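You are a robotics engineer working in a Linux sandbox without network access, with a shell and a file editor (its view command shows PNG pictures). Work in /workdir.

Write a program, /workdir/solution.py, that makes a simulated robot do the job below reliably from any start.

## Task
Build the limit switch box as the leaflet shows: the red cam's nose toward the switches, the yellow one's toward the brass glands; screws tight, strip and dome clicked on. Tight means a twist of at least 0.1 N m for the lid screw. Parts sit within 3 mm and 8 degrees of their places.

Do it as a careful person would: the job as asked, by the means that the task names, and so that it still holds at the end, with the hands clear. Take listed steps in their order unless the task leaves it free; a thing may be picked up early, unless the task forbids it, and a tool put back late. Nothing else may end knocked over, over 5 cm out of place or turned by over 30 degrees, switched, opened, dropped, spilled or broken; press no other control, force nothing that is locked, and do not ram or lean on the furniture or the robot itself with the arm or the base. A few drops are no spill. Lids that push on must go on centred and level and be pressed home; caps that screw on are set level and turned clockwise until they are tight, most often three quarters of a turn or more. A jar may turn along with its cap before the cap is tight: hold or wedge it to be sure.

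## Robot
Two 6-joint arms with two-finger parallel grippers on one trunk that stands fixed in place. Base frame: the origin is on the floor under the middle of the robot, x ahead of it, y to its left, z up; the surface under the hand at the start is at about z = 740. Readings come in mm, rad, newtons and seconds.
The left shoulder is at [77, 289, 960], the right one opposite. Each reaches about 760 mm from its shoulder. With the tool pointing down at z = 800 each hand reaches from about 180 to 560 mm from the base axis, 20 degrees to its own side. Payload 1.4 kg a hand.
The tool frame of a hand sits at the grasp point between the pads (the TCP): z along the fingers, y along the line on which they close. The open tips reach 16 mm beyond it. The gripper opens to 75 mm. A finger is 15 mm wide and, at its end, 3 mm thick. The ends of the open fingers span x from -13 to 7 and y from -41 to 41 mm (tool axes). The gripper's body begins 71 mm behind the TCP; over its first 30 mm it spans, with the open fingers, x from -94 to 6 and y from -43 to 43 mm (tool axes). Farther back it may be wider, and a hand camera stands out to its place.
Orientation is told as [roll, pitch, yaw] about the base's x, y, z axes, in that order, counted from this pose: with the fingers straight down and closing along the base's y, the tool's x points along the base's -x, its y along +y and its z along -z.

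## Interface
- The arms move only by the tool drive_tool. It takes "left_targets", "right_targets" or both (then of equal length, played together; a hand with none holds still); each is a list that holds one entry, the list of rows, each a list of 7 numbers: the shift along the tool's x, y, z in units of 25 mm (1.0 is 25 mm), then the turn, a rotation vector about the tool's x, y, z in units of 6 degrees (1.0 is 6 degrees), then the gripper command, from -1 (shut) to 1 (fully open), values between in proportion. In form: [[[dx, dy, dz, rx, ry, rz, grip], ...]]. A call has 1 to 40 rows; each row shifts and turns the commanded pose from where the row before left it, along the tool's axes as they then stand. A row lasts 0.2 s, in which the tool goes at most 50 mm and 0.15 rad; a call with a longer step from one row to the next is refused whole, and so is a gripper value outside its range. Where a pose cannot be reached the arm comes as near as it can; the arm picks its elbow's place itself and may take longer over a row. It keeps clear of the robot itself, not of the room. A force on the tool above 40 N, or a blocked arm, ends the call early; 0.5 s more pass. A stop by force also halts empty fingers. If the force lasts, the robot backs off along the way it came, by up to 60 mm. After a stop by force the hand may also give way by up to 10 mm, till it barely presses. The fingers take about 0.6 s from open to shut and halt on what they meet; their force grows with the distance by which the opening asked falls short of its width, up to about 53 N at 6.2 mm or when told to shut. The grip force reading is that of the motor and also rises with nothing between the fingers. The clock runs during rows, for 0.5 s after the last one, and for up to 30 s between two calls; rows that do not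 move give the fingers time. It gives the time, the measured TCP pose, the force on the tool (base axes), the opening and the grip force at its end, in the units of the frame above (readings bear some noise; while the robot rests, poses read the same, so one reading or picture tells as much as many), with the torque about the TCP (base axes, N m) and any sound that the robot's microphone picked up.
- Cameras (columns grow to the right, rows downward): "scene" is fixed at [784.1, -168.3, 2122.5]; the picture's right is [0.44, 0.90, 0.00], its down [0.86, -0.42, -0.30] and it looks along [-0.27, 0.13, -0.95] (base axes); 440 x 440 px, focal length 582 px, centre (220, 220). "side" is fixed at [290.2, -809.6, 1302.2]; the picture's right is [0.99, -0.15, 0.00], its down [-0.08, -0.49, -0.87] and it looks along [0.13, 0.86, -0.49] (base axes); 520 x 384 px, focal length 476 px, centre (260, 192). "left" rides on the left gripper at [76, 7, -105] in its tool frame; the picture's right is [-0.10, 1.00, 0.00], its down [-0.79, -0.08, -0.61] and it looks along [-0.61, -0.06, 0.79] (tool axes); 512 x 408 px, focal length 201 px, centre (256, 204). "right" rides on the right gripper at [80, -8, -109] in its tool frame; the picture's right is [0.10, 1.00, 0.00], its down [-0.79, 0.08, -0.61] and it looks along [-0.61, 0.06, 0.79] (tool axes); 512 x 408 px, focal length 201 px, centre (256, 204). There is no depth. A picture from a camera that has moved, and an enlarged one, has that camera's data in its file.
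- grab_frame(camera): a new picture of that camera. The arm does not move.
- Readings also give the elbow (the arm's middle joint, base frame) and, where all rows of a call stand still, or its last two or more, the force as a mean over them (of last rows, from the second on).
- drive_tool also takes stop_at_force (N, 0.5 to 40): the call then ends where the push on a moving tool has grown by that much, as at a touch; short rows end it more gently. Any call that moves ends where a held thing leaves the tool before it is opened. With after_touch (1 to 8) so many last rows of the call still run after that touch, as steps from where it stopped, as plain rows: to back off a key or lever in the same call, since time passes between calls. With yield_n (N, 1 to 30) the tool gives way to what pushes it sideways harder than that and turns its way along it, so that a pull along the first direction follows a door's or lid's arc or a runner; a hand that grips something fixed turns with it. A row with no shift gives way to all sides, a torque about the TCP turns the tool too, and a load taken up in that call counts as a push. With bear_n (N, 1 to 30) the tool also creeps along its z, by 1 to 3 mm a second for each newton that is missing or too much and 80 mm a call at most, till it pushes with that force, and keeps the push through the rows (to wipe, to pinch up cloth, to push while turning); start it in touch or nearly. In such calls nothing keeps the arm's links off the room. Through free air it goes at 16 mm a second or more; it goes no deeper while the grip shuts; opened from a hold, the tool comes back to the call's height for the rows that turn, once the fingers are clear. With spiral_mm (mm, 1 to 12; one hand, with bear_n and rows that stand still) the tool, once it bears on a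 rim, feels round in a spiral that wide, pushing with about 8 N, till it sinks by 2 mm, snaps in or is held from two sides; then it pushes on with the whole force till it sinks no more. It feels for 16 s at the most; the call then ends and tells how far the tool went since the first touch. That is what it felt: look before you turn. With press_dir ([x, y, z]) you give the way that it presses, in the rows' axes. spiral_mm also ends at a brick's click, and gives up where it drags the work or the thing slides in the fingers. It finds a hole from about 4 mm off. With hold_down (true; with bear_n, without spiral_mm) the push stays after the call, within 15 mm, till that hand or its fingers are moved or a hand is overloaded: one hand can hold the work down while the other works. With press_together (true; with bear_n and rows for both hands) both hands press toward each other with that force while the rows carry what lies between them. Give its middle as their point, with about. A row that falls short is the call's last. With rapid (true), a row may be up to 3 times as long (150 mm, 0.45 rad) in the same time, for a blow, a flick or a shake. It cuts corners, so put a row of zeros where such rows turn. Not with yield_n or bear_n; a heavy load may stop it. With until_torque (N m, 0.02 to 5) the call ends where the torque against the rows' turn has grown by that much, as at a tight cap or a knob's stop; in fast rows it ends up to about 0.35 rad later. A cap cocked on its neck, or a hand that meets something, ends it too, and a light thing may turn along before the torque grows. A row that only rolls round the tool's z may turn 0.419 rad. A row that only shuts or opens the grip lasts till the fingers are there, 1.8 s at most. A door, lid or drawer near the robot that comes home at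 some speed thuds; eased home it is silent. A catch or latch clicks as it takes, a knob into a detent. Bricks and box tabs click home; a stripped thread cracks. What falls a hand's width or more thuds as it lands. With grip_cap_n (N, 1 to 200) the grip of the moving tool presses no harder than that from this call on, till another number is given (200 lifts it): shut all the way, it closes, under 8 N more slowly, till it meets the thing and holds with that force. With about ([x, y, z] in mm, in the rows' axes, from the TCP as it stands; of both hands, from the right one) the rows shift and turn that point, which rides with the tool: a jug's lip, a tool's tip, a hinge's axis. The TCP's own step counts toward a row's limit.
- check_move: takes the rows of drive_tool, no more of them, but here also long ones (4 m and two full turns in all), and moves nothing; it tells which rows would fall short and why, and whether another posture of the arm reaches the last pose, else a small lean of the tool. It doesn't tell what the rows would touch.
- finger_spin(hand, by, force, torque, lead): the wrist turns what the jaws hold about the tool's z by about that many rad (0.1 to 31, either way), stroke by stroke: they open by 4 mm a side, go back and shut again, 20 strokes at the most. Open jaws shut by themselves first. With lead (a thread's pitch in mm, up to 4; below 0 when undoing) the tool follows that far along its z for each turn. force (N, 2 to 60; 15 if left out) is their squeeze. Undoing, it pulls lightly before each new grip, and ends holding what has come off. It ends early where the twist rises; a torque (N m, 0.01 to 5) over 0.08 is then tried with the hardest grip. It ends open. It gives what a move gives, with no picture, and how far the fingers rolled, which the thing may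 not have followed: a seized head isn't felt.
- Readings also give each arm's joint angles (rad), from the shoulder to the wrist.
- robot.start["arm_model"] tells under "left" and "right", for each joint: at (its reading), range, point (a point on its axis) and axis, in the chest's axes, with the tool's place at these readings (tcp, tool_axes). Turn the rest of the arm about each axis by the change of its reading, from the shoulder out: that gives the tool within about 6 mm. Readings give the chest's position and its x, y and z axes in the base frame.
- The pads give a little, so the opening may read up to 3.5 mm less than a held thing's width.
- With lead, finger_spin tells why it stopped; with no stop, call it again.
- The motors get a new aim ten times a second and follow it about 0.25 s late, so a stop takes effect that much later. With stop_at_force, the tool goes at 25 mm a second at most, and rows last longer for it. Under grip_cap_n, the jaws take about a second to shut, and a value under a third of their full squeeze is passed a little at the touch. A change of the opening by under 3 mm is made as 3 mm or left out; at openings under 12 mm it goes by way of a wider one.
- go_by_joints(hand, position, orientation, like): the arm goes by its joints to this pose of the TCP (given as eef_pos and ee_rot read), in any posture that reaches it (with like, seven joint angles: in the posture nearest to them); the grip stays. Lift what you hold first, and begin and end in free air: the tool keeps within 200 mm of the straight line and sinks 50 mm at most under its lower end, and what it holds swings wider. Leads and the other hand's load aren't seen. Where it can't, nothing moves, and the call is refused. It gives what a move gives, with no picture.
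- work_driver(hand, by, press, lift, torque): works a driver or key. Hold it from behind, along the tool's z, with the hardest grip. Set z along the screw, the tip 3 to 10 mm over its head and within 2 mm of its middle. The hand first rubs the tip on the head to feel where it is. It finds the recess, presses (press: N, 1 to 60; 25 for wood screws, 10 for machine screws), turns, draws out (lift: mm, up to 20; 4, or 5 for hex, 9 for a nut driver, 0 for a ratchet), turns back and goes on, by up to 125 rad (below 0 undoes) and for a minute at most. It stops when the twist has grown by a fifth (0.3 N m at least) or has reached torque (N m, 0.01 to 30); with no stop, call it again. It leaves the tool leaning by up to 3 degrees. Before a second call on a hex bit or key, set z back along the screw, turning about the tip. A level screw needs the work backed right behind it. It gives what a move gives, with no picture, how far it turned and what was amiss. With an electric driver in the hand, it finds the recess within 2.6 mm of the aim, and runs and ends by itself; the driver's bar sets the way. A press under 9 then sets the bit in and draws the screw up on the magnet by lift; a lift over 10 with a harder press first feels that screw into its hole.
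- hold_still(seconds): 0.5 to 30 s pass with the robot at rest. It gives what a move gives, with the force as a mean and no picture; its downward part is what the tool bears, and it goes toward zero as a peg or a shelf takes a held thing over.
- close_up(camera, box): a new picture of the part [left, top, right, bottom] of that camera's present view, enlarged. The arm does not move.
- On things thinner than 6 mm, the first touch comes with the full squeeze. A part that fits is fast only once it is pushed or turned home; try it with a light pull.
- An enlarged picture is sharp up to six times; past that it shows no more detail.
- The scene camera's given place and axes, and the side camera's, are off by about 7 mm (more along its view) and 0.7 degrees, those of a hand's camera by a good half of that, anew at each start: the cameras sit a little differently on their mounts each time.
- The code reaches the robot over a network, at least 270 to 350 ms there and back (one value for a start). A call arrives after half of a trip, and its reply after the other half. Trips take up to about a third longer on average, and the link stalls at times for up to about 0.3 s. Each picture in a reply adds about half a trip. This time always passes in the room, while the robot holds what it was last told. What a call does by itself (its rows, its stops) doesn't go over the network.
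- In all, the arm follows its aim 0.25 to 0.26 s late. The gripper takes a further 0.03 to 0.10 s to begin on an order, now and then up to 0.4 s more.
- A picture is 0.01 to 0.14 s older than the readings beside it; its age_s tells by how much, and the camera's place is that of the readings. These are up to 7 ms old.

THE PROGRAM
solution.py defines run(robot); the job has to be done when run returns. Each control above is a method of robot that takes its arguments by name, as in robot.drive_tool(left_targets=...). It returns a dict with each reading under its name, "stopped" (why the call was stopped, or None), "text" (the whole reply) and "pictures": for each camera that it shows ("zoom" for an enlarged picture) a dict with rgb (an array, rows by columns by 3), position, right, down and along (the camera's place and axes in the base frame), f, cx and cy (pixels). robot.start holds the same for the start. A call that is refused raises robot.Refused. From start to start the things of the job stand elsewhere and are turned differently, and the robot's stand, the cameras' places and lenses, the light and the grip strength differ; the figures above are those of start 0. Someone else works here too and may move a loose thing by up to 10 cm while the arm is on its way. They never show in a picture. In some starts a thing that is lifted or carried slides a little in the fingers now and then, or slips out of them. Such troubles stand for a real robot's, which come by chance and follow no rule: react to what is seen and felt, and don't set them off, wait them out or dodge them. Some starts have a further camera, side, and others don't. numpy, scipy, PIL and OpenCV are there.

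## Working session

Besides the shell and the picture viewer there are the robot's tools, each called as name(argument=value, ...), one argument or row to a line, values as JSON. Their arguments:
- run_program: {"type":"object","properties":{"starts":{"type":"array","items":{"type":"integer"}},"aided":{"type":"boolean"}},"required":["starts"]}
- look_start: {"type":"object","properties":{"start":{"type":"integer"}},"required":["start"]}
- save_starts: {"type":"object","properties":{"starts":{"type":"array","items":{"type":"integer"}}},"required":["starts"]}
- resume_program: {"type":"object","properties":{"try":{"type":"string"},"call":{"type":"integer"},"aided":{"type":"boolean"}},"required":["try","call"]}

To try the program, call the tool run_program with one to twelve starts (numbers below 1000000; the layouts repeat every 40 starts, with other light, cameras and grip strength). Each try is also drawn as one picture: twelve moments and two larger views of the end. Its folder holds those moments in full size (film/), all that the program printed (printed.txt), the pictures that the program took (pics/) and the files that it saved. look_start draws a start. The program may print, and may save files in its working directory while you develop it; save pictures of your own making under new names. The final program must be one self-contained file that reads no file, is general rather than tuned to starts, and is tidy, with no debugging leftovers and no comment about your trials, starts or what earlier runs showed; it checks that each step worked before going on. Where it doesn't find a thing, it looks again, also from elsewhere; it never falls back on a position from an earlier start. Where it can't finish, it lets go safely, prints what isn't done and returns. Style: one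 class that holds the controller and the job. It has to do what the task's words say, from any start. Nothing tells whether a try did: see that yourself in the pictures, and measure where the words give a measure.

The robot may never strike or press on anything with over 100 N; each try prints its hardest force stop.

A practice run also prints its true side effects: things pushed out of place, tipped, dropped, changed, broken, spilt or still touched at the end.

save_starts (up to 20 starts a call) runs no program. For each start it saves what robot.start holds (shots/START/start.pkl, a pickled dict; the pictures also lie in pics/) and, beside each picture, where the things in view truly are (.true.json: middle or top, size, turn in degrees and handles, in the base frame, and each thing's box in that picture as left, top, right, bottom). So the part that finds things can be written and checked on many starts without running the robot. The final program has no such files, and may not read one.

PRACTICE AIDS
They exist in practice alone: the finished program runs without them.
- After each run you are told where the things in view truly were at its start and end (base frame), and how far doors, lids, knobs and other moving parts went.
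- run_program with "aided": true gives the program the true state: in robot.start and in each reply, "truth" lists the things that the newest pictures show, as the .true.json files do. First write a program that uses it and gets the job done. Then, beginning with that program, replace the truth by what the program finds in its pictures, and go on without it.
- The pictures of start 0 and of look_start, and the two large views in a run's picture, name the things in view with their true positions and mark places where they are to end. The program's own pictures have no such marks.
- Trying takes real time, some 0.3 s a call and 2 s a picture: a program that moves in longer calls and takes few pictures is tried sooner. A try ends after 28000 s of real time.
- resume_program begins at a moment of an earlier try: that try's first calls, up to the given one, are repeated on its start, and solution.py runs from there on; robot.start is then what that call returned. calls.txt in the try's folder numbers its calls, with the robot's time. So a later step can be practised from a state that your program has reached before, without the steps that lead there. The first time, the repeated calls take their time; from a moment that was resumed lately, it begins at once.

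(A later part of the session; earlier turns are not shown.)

View /tmp/v.png

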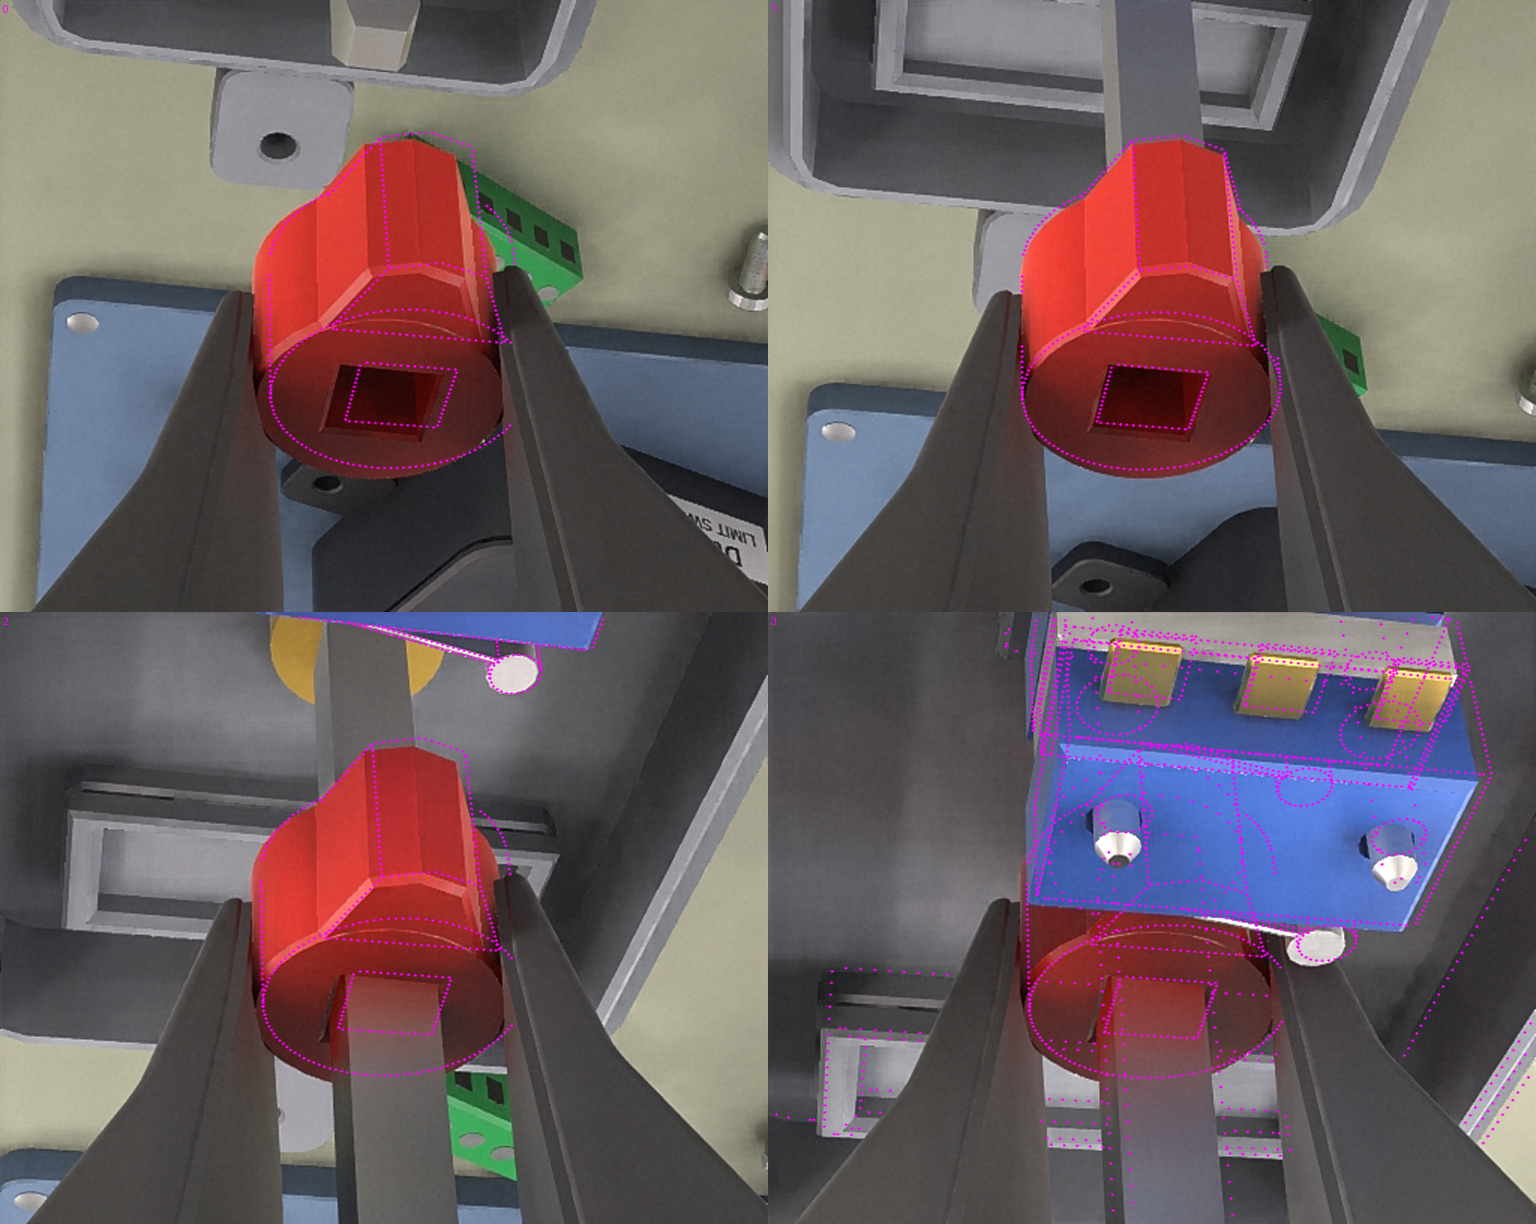

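```bash
cd /workdir; wc -l src/*.py dev/*.py; cat build.sh
```

```text
   380 src/a_geometry.py
   143 src/b_arm.py
   125 src/c_search.py
   187 src/d_models.py
    23 src/d_steps.py
   140 src/e_space.py
   135 src/e_tfind.py
   176 src/f_robot.py
   114 src/g_sight.py
   126 src/h_survey.py
   111 src/i_plan.py
   169 src/j_handle.py
    22 dev/cal.py
    37 dev/exp1.py
     9 dev/exp2.py
    19 dev/exp3.py
    44 dev/exp4.py
    41 dev/exp5.py
    20 dev/fake.py
    40 dev/fit_base.py
    23 dev/fit_base2.py
    31 dev/fit_big.py
    24 dev/fit_dome.py
    30 dev/fit_finger.py
    90 dev/fit_parts.py
    15 dev/fit_sp.py
    18 dev/fit_strip.py
    20 dev/kin1.py
    30 dev/kin2.py
    27 dev/kin3.py
    30 dev/kin4.py
    18 dev/kin5.py
   138 dev/lib.py
    32 dev/lib2.py
    80 dev/pm.py
     4 dev/pm0.py
    20 dev/t_find.py
    14 dev/t_fr.py
     8 dev/t_fr2.py
    14 dev/t_fr3.py
    17 dev/t_leaf.py
    18 dev/t_plan.py
    13 dev/t_screw.py
    22 dev/t_screw2.py
    13 dev/t_screw3.py
    31 dev/t_turn.py
    10 dev/t_v.py
    77 dev/tail.py
    14 dev/viz.py
  2942 total
#!/bin/bash
# build.sh [experiment]: dev build, or the final file with no argument
cd /workdir
if [ -z "$1" ]; then cat src/[a-y]_*.py | grep -v 'self\.note(' > solution.py; else cat src/[a-y]_*.py dev/tail.py dev/$1.py > solution.py; fi
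python3 -c "import ast;ast.parse(open('/workdir/solution.py').read())"
```

```bash
cd /workdir; cat src/a_geometry.py src/b_arm.py
```

```text
import functools
import itertools

import cv2
import numpy as np
from scipy.optimize import least_squares
from scipy.sparse.csgraph import dijkstra

HANDS = ('left', 'right')
BOTH = (-1, 1)
TABLE = 740.0
UP = np.array([0.0, 0.0, 1.0])
DOWN = np.diag([-1.0, 1.0, -1.0])       # tool axes with the fingers straight down


# ---------------------------------------------------------------- poses

def rot(vector):
    return cv2.Rodrigues(np.asarray(vector, float))[0]


def rot_x(degrees):
    return rot([np.radians(degrees), 0, 0])


def rot_y(degrees):
    return rot([0, np.radians(degrees), 0])


def rot_z(degrees):
    return rot([0, 0, np.radians(degrees)])


def rotvec(R):
    """Rotation vector of a rotation matrix."""
    w = np.array([R[2, 1] - R[1, 2], R[0, 2] - R[2, 0], R[1, 0] - R[0, 1]]) / 2
    sine, cosine = np.linalg.norm(w), (np.trace(R[:3, :3]) - 1) / 2
    if cosine < -0.99:
        return cv2.Rodrigues(np.ascontiguousarray(R[:3, :3]))[0].ravel()
    return w * (np.arctan2(sine, cosine) / sine if sine > 1e-9 else 1.0)


def pose(R=np.eye(3), at=(0, 0, 0)):
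    """A 4 x 4 pose, or an array of them."""
    X = np.zeros(np.broadcast_shapes(np.shape(R)[:-2], np.shape(at)[:-1]) + (4, 4))
    X[..., :3, :3], X[..., :3, 3], X[..., 3, 3] = R, at, 1
    return X


def inverse(X):
    back = np.swapaxes(X[..., :3, :3], -1, -2)
    return pose(back, -(back @ X[..., :3, 3:])[..., 0])


def apply(X, points):
    return np.asarray(points, float) @ X[:3, :3].T + X[:3, 3]


def shifted(X, by):
    return pose(X[..., :3, :3], X[..., :3, 3] + by)


def nudged(X, step):
    """X shifted by step[:3] and turned about its own origin by step[3:], in the outer axes."""
    return pose(rot(step[3:]) @ X[:3, :3], X[:3, 3] + step[:3])


def gap(X, Y):
    """The step that nudges X into Y."""
    return np.r_[Y[:3, 3] - X[:3, 3], rotvec(Y[:3, :3] @ X[:3, :3].T)]


def size(step, lever):
    """How far a step moves a point that lies lever mm from the origin, roughly."""
    return float(np.linalg.norm(np.r_[step[:3], lever * step[3:]]))


def firmness(mm, degrees, axes=np.eye(3)):
    """A 6 x 6 matrix that holds a pose to within so many mm and degrees, along and about the axes."""
    R = np.kron(np.eye(2), axes)
    return R @ np.diag(np.r_[mm * np.ones(3), np.radians(degrees) * np.ones(3)] ** -2) @ R.T


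def loosened(firm, mm, degrees):
    """A firmness, after errors of so many mm and degrees have been added."""
    return np.linalg.inv(np.linalg.inv(firm) + np.linalg.inv(firmness(mm, degrees)))


def unit(v):
    v = np.asarray(v, float)
    return v / np.maximum(np.linalg.norm(v, axis=-1, keepdims=True), 1e-12)


def cross(a, b):
    return np.stack([a[..., 1] * b[..., 2] - a[..., 2] * b[..., 1],
                     a[..., 2] * b[..., 0] - a[..., 0] * b[..., 2],
                     a[..., 0] * b[..., 1] - a[..., 1] * b[..., 0]], -1)


def angle(a, b):
    """Angle between two directions, in degrees."""
    return float(np.degrees(np.arccos(np.clip(unit(a) @ unit(b), -1, 1))))


def swing(a, b):
    """The shortest rotation that takes direction a to direction b."""
    axis = cross(unit(a), unit(b))
    if np.linalg.norm(axis) < 1e-9:
        axis = cross(unit(a), unit([0.3, 0.5, 0.7]))
    return rot(unit(axis) * np.radians(angle(a, b)))


def heading(X):
    return float(np.degrees(np.arctan2(X[1, 0], X[0, 0])))


# ---------------------------------------------------------------- shapes

def ring(radius, x=0.0, y=0.0, n=24):
    a = np.arange(n) * 2 * np.pi / n
    return np.c_[x + radius * np.cos(a), y + radius * np.sin(a)]


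def rect(half_x, half_y, x=0.0, y=0.0, corner=0.0, n=5):
    signs = [(1, 1), (-1, 1), (-1, -1), (1, -1)]
    if corner == 0:
        return np.array(signs) * [half_x, half_y] + [x, y]
    points = []
    for k, (sx, sy) in enumerate(signs):
        a = (k + np.linspace(0, 1, n)) * np.pi / 2
        points.append(np.c_[x + sx * (half_x - corner) + corner * np.cos(a),
                            y + sy * (half_y - corner) + corner * np.sin(a)])
    return np.vstack(points)


def loft(*levels, colour=None, at=None, weight=1.0):
    """A body through (outline, height) levels.

    It has four-cornered faces, and edges: rows of the two ends and the normals of the two faces.
    """
    V = np.array([np.c_[outline, np.full(len(outline), z)] for outline, z in levels])
    top = np.tile(UP, (1, V.shape[1], 1))
    W = np.roll(V, -1, 1)
    N = unit(cross(W[1:] - V[:-1], V[1:] - W[:-1]))
    faces = [np.stack([V[:-1], W[:-1], W[1:], V[1:]], 2).reshape(-1, 4, 3), fan(V[0, ::-1]), fan(V[-1])]
    around = np.stack([V, W, np.vstack([-top, N]), np.vstack([N, top])], 2).reshape(-1, 4, 3)
    upward = np.stack([V[:-1], V[1:], np.roll(N, 1, 1), N], 2).reshape(-1, 4, 3)
    return placed(dict(faces=np.vstack(faces), edges=np.vstack([around, upward]), colour=colour, weight=weight), at)


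def fan(outline):
    if len(outline) == 4:
        return outline[None]
    middle = np.broadcast_to(outline.mean(0), outline.shape)
    return np.stack([middle, outline, np.roll(outline, -1, 0), np.roll(outline, -2, 0)], 1)[::2]


def prism(outline, low, high, **options):
    return loft((outline, low), (outline, high), **options)


def turned(*profile, x=0.0, y=0.0, n=32, **options):
    """A body of revolution through (radius, height) pairs."""
    return loft(*[(ring(radius, x, y, n), z) for radius, z in profile], **options)


def mark(outline, z, colour=None, at=None, weight=1.0):
    """A patch on a face that looks along z: a hole's mouth, a stripe, a label."""
    V = np.c_[outline, np.full(len(outline), z + 0.14 * bool(colour))]
    normal = np.broadcast_to(UP, V.shape)
    edges = np.stack([V, np.roll(V, -1, 0), normal, 0 * normal], 1)
    faces = fan(V) if colour else np.zeros((0, 4, 3))
    return placed(dict(faces=faces, edges=edges, colour=colour, weight=weight), at)


def placed(body, at):
    if at is None:
        return body
    edges = body['edges'] @ at[:3, :3].T
    edges[:, :2] += at[:3, 3]
    return dict(body, faces=apply(at, body['faces']), edges=edges)


def block(half_x, half_y, low, high, x=0.0, y=0.0, corner=0.0):
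    """An upright box with round corners, to keep clear of."""
    return [x, y, (low + high) / 2, half_x - corner, half_y - corner, (high - low) / 2, corner]


def post(radius, low, high, x=0.0, y=0.0):
    return block(radius, radius, low, high, x, y, radius)


def face_normals(faces):
    """Normals as long as twice the faces' areas."""
    return cross(faces[:, 2] - faces[:, 0], faces[:, 3] - faces[:, 1])


def spread(sizes, count):
    """Spreads count samples evenly over pieces of these sizes: each one's piece and place in it."""
    ends = np.cumsum(sizes)
    along = (np.arange(count) + 0.5) * ends[-1] / count
    index = np.searchsorted(ends, along)
    return index, np.clip(1 - (ends[index] - along) / sizes[index], 0.02, 0.98)[:, None]


def shape(bodies, spacing, layout=None):
    """Joins bodies and spreads points along their edges and over their coloured faces."""
    faces = np.vstack([body['faces'][:0 if body.get('clear') else None] for body in bodies])
    edges = np.vstack([body['edges'] for body in bodies])
    weights = np.concatenate([np.full(len(body['edges']), body['weight']) for body in bodies])
    length = np.linalg.norm(edges[:, 1] - edges[:, 0], axis=1) * (weights > 0)
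    index, t = layout = layout or spread(length, int(length.sum() / spacing))
    a, b, n1, n2 = edges[index].transpose(1, 0, 2)
    spots, facing, colours = np.zeros((0, 3)), np.zeros((0, 3)), []
    for body in (body for body in bodies if body['colour']):
        normals = face_normals(body['faces'])
        area = np.linalg.norm(normals, axis=1) / 2
        face, u = spread(area, int(1.5 * np.sqrt(area.sum()) / spacing) + 1)
        u, v = 0.1 + 0.8 * u, 0.1 + 0.8 * (np.arange(len(u))[:, None] * 0.618 % 1)
        p, q, r, s = body['faces'][face].transpose(1, 0, 2)
        spots = np.vstack([spots, (1 - v) * ((1 - u) * p + u * q) + v * ((1 - u) * s + u * r)])
        facing, colours = np.vstack([facing, unit(normals[face])]), colours + [body['colour']] * len(face)
    return dict(faces=faces, point=a + t * (b - a), tangent=unit(b - a), n1=n1, n2=n2, layout=layout,
                sharp=(n1 * n2).sum(1) < 0.8, weight=weights[index],
                spot=spots, facing=facing, colour=np.array(colours))


# ---------------------------------------------------------------- pictures

def camera_pose(picture):
    u, _, v = np.linalg.svd(np.array([picture['right'], picture['down'], picture['along']], float).T)
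    return pose(u @ v, picture['position'])


def make_view(picture, camera):
    """A picture with its camera's pose; blockers are faces known to stand in the way."""
    image = np.log(picture['rgb'].astype(np.float32) + 12)
    return dict(rgb=picture['rgb'], image=image, blurred={}, camera=camera, f=picture['f'],
                centre=np.array([picture['cx'], picture['cy']]) - 0.5, blockers=np.zeros((0, 4, 3)),
                tint=np.array([0, 0, np.median(image[::4, ::4, 1])], np.float32))


def moved_view(view, X):
    """The view in another frame; X takes points from the old frame to the new one."""
    return dict(view, camera=X @ view['camera'], blockers=apply(X, view['blockers']))


def project(view, points):
    local = apply(inverse(view['camera']), points)
    return local[..., :2] / np.maximum(local[..., 2:], 1.0) * view['f'] + view['centre']


def rays(view, pixels):
    flat = (np.asarray(pixels, float) - view['centre']) / view['f']
    return np.concatenate([flat, np.ones_like(flat[..., :1])], -1) @ view['camera'][:3, :3].T


def on_level(view, pixels, z):
    """Where the rays through these pixels meet the level z."""
    eye, along = view['camera'][:3, 3], rays(view, pixels)
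    return eye + along * ((z - eye[2]) / np.minimum(along[..., 2], -1e-3))[..., None]


def in_frame(view, pixels, margin=0):
    height, width = view['rgb'].shape[:2]
    return ((pixels >= margin) & (pixels <= [width - 1 - margin, height - 1 - margin])).all(-1)


def hidden(points, faces, eye):
    """Which points have one of the faces between them and the eye."""
    F = faces - eye
    normal = unit(face_normals(F))
    offset = (normal * F[:, 0]).sum(1)
    front = offset < -1e-6
    F, normal, offset = F[front], normal[front], offset[front]
    P = (points - eye).astype(np.float32)
    inside = P @ normal.T.astype(np.float32) < (offset - 0.12).astype(np.float32)
    for k in range(4):
        inside &= P @ cross(F[:, k], F[:, (k + 1) % 4]).T.astype(np.float32) <= 0
    return inside.any(1)


def in_sight(view, points):
    return in_frame(view, project(view, points)) & ~hidden(points, view['blockers'], view['camera'][:3, 3])


def visible_edges(model, X, view, limit=700):
    """Indices of the model's edge points that the view shows with the model at X, and how far they are thinned."""
    eye = apply(inverse(X), view['camera'][:3, 3])
    toward = unit(eye - model['point'])
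    one, two = (toward * model['n1']).sum(1), (toward * model['n2']).sum(1)
    outline = (one > 0) != (two > 0)
    index = np.flatnonzero((outline | model['sharp']) & (np.maximum(one, two) > np.where(model['sharp'], 0.08, 0)))
    index = index[in_frame(view, project(view, apply(X, model['point'][index])), 3)]
    stride = len(index) // (2 * limit) + 1
    index = index[::stride]
    faces = np.vstack([model['faces'], apply(inverse(X), view['blockers'])])
    return index[~hidden(model['point'][index], faces, eye)], stride


def find_steps(view, pixels, normals, reach, keep=4):
    """The strongest steps in colour across each pixel, within reach: their offsets and strengths."""
    pitch = max(1, int(round(reach / 9)))
    if pitch not in view['blurred']:
        view['blurred'][pitch] = cv2.GaussianBlur(view['image'], (0, 0), 0.55 * pitch)
    count = int(np.ceil(reach / pitch)) + 2
    line = pixels[:, None] + np.arange(-count, count + 1)[:, None] * pitch * normals[:, None]
    side = normals[:, None, ::-1] * [-1.5, 1.5] * pitch
    profile = sum(cv2.remap(view['blurred'][pitch], (line + k * side).astype(np.float32), None,
                            cv2.INTER_LINEAR, borderMode=cv2.BORDER_REPLICATE) for k in (-1, 0, 1)) / 3
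    change = profile[:, 2:] - profile[:, :-2]
    grey = change.mean(2, keepdims=True)
    slope = np.sqrt(grey[..., 0] ** 2 + 1.5 * ((change - grey) ** 2).sum(2))
    before, here, after = slope[:, :-2], slope[:, 1:-1], slope[:, 2:]
    peak = np.where((here > before) & (here >= after), here, 0)
    where = np.arange(2 - count, count - 1) + 0.5 * (before - after) / np.minimum(before - 2 * here + after, -1e-6)
    best = np.argsort(-peak, 1)[:, :keep]
    peak, where = np.take_along_axis(peak, best, 1), np.take_along_axis(where, best, 1)
    return np.where(peak > 0, where, 0) * pitch, peak ** 2 / (peak ** 2 + 0.07 ** 2)


def match_edges(model, X, view, reach, limit=700):
    """Pairs the model's visible edge points with steps in the picture up to reach mm away."""
    index, stride = visible_edges(model, X, view, limit)
    if len(index) < 4:
        return None
    points = apply(X, model['point'][index])
    pixels = project(view, points)
    along = project(view, points + model['tangent'][index] @ X[:3, :3].T * 0.1) - pixels
    normals = unit(along)[:, ::-1] * [-1, 1]
    scale = view['f'] / np.median(apply(inverse(view['camera']), points)[:, 2])
    offsets, strength = find_steps(view, pixels, normals, max(reach * scale, 3))
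    return dict(view=view, index=index, stride=stride, normals=normals, scale=scale, strength=strength,
                weight=model['weight'][index], steps=(pixels * normals).sum(1)[:, None] + offsets)


def edge_errors(match, points, width):
    """Per edge point: its error in mm, how far to trust it, and the error's slope along a shift."""
    view, normals = match['view'], match['normals']
    local = apply(inverse(view['camera']), points)
    flat = local[:, :2] / local[:, 2:]
    errors = (match['steps'] - ((flat * view['f'] + view['centre']) * normals).sum(1)[:, None]) / match['scale']
    width = max(width, 0.7 / match['scale'])
    likely = match['strength'] * np.exp(-0.5 * (errors / width) ** 2)
    total = likely.sum(1) + 1e-9
    slope = np.c_[normals, -(normals * flat).sum(1)] * (view['f'] / match['scale'] / local[:, 2:])
    return ((likely * errors).sum(1) / total, total / (total + 0.15) * match['weight'] / width ** 2,
            slope @ view['camera'][:3, :3].T, likely.max(1))


def fit_pose(model, X, views, reach, fine=0.2, prior=None, limit=700):
    """Moves the model from X till its edges lie on those in the views.

    prior is a pose and a 6 x 6 firmness that holds the fit near it. Returns the pose, the share
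    of the edges that found a match, and the firmness of the result.
    """
    width, score, H = reach / 2, 0.0, np.zeros((6, 6))
    damping = np.diag([1, 1, 1] + 3 * [np.var(model['point'], 0).sum()])
    while True:
        matches = [m for m in (match_edges(model, X, v, 2.5 * width, limit) for v in views) if m]
        if not matches:
            return X, 0.0, np.zeros((6, 6))
        for shrink in (1.0, 0.85, 0.7, 0.6) if width > fine else (1.0,) * 4:
            H, g, found, count = np.zeros((6, 6)), np.zeros(6), 0.0, 0.0
            for match in matches:
                points = apply(X, model['point'][match['index']])
                error, trust, slope, quality = edge_errors(match, points, max(width * shrink, fine))
                J = np.c_[slope, cross(points - X[:3, 3], slope)]
                trust = trust * min(1.0, 60 / len(trust))
                H += (J.T * trust) @ J
                g += (J.T * trust) @ error
                found += quality @ match['weight']
                count += match['weight'].sum()
            firm = H + damping * 0.02 / width ** 2
            if prior is not None:
                firm, g = firm + prior[1], g + prior[1] @ gap(X, prior[0])
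            X, score = nudged(X, np.linalg.solve(firm, g)), found / count
        if width <= fine:
            return X, score, H
        width = max(width * 0.5, fine)


# ---------------------------------------------------------------- the arm
# Joints are counted alike for both arms: swing, shoulder, elbow, wrist pitch, wrist lean, roll.

USUAL_SAG = np.array([0, 0.05, 0.1, 0.3, 0.2, 0.3])     # degrees per unit of weight moment
STIFFNESS = np.array([78, 78, 80, 13, 9.5, 9]) * 1e3    # N mm per rad by which a joint is off its aim


def arm_geometry(model, chest):
    """Link lengths and joint limits out of the robot's arm model."""
    real = [0, 1, 3, 4, 5, 6]
    at, limits, point, axis = (np.array(model[key], float)[real] for key in ('at', 'range', 'point', 'axis'))
    outward = cross(axis[1], UP)
    wrist = point[4] + axis[4] * ((point[5] - point[4]) @ axis[4])
    forearm = point[3] - point[2]
    side = -np.sign(axis[0, 2])
    sign, zero = np.array([-side, 1, 1, 1, side, side]), np.array([0, 0, 0, 0, np.pi / 2, 0])
    return dict(errors=np.array([np.zeros(6), USUAL_SAG]), sign=sign, zero=zero,
                limits=np.sort((limits - zero[:, None]) * sign[:, None], 1),
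                root=np.r_[point[0, :2], point[1, 2]] + chest, offset=(point[1] - point[0]) @ outward,
                upper=np.linalg.norm(point[2] - point[1]), fore=np.linalg.norm(forearm),
                bend=at[1] + at[2] - np.arctan2(forearm @ outward, forearm[2]),
                drop=np.linalg.norm(wrist - point[3]), wrist=np.array(model['tool_axes']) @ (wrist - model['tcp']))


def axis_turns(axis, angles):
    """Rotations about one coordinate axis, for an array of angles."""
    R = np.zeros(np.shape(angles) + (3, 3))
    i, j = (axis + 1) % 3, (axis + 2) % 3
    R[..., axis, axis] = 1
    R[..., i, i] = R[..., j, j] = np.cos(angles)
    R[..., j, i] = np.sin(angles)
    R[..., i, j] = -R[..., j, i]
    return R


def forward(arm, q):
    """Tool poses and the places of shoulder, elbow, wrist pitch and wrist, for joint angles q."""
    q = np.asarray(q, float)
    pitch = q[..., 1] + q[..., 2] + q[..., 3]
    slant = np.stack([0 * pitch + np.pi / 2, q[..., 1], q[..., 1] + q[..., 2] - arm['bend'], pitch], -1)
    length = np.array([arm['offset'], arm['upper'], arm['fore'], arm['drop']])
    out, up = np.cumsum(length * np.sin(slant), -1), np.cumsum(length * np.cos(slant), -1)
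    chain = arm['root'] + np.stack([out * np.cos(q[..., :1]), out * np.sin(q[..., :1]), up], -1)
    R = (axis_turns(2, q[..., 0]) @ axis_turns(1, pitch - np.pi) @ axis_turns(0, q[..., 4])
         @ axis_turns(2, q[..., 5]) @ DOWN)
    return pose(R, chain[..., 3, :] - R @ arm['wrist']), chain


def joint_room(arm, q):
    return np.minimum(q - arm['limits'][:, 0], arm['limits'][:, 1] - q).min(-1)


def backward(arm, X, limited=True):
    """Joint angles for tool poses X, and the room (rad) left to the nearest limit: below 0 out of reach."""
    wrist = X[..., :3, 3] + X[..., :3, :3] @ arm['wrist'] - arm['root']
    turn = np.arctan2(wrist[..., 1], wrist[..., 0])
    M = axis_turns(2, -turn) @ X[..., :3, :3] @ DOWN
    lean, roll = -np.arcsin(np.clip(M[..., 1, 2], -1, 1)), np.arctan2(M[..., 1, 0], M[..., 1, 1])
    pitch = np.arctan2(M[..., 0, 2], M[..., 2, 2]) + np.pi
    out = np.hypot(wrist[..., 0], wrist[..., 1]) - arm['offset'] - arm['drop'] * np.sin(pitch)
    up = wrist[..., 2] - arm['drop'] * np.cos(pitch)
    a, b = arm['upper'], arm['fore']
    cosine = (out ** 2 + up ** 2 - a ** 2 - b ** 2) / (2 * a * b)
    fold = np.arccos(np.clip(cosine, -1, 1))
    shoulder = np.arctan2(out, up) - np.arctan2(b * np.sin(fold), a + b * np.cos(fold))
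    elbow = fold + arm['bend']
    q = np.stack([turn, shoulder, elbow, pitch - shoulder - elbow, lean, roll], -1)
    room = np.where(cosine < 1, 0.5 * (fold - 0.3), 0.85 - cosine)
    return q, np.minimum(room, joint_room(arm, q)) if limited else room


def weight_moments(arm, q):
    """How hard the arm's own weight turns each joint, in rough units."""
    X, chain = forward(arm, q)
    hand = X[..., :3, 3] + X[..., :3, :3] @ [-35.0, 0, -110]
    side = axis_turns(2, q[..., 0])[..., :, 1]
    lean = (axis_turns(2, q[..., 0]) @ axis_turns(1, q[..., 1:4].sum(-1) - np.pi))[..., :, 0]

    def moment(axis, joint, *masses):
        return sum(m * (axis * cross(p - chain[..., joint, :], -UP)).sum(-1) for m, p in masses) / 100

    elbow, wrist = chain[..., 1, :], chain[..., 2, :]
    return np.stack([0 * q[..., 0], moment(side, 0, (1, hand), (0.6, wrist), (0.9, elbow)),
                     moment(side, 1, (1, hand), (0.6, wrist)), moment(side, 2, (1, hand)),
                     moment(lean, 3, (1, hand)), moment(-X[..., :3, 2], 3, (1, hand))], -1)


def joint_errors(arm, q):
    """True joint angles less read ones: an offset, and a sag under the arm's weight."""
    return np.radians(arm['errors'][0] + arm['errors'][1] * weight_moments(arm, q))


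def true_pose(arm, read):
    q = backward(arm, read)[0]
    return forward(arm, q + joint_errors(arm, q))[0]


def motor_joints(arm, X):
    """The angles that the motors read when the tool truly is at X, and the room left to their limits."""
    true, room = backward(arm, X, limited=False)
    q = true - joint_errors(arm, true - joint_errors(arm, true))
    return q, np.minimum(np.minimum(room, joint_room(arm, q)), 0.5 * (q[..., 2] - arm['bend'] - 0.3))


def wind_up(arm, q, force, torque=(0, 0, 0)):
    """How far beyond q the motors must aim for the tool to exert this force (N) and torque (N mm)."""
    X, moved = forward(arm, q)[0], forward(arm, q + 1e-5 * np.eye(6))[0]
    return np.array([gap(X, Y) / 1e-5 for Y in moved]) @ np.r_[force, torque] / STIFFNESS


def circling(radii):
    """Level offsets that go round once in four rows. They keep the joints from sticking."""
    turn = np.arange(len(radii)) * np.pi / 2
    return np.c_[np.cos(turn), np.sin(turn), 0 * turn] * np.array(radii)[:, None]


def calibrate(arms, sightings, base):
    """Finds each arm's joint errors, and the base's pose, from sightings of the standing base.

    A sighting is a hand, its read pose, and the base's pose in the frame of its fingers.
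    """
    hands, middle = list(arms), pose(at=50 * UP)
    base = pose(rot_z(heading(base)), [*base[:2, 3], TABLE])

    def misses(values):
        for k, hand in enumerate(hands):
            arms[hand]['errors'] = values[12 * k:12 * k + 12].reshape(2, 6)
        B = nudged(base, np.r_[values[-4:-1], 0, 0, np.radians(values[-1])])
        rows = []
        for hand in hands:
            own = [sighting[1:] for sighting in sightings if sighting[0] == hand]
            if own:
                read, seen = np.array(own).transpose(1, 0, 2, 3)
                rows += [gap(B @ middle, X) * [1, 1, 1, 230, 230, 230] for X in true_pose(arms[hand], read) @ seen @ middle]
        return B, np.array(rows)

    usual = np.r_[np.tile(np.r_[np.zeros(6), USUAL_SAG], len(hands)), np.zeros(4)]
    spread_ = np.r_[np.tile([1.5, 2, 2, 3, 3, 3, 1, .06, .1, .3, .3, .4], len(hands)), 50, 50, 0.5, 10]
    fit = least_squares(lambda values: np.r_[misses(values)[1].ravel(), 0.8 * (values - usual) / spread_],
                        usual, loss='soft_l1', f_scale=1.2)
    return misses(fit.x)
```

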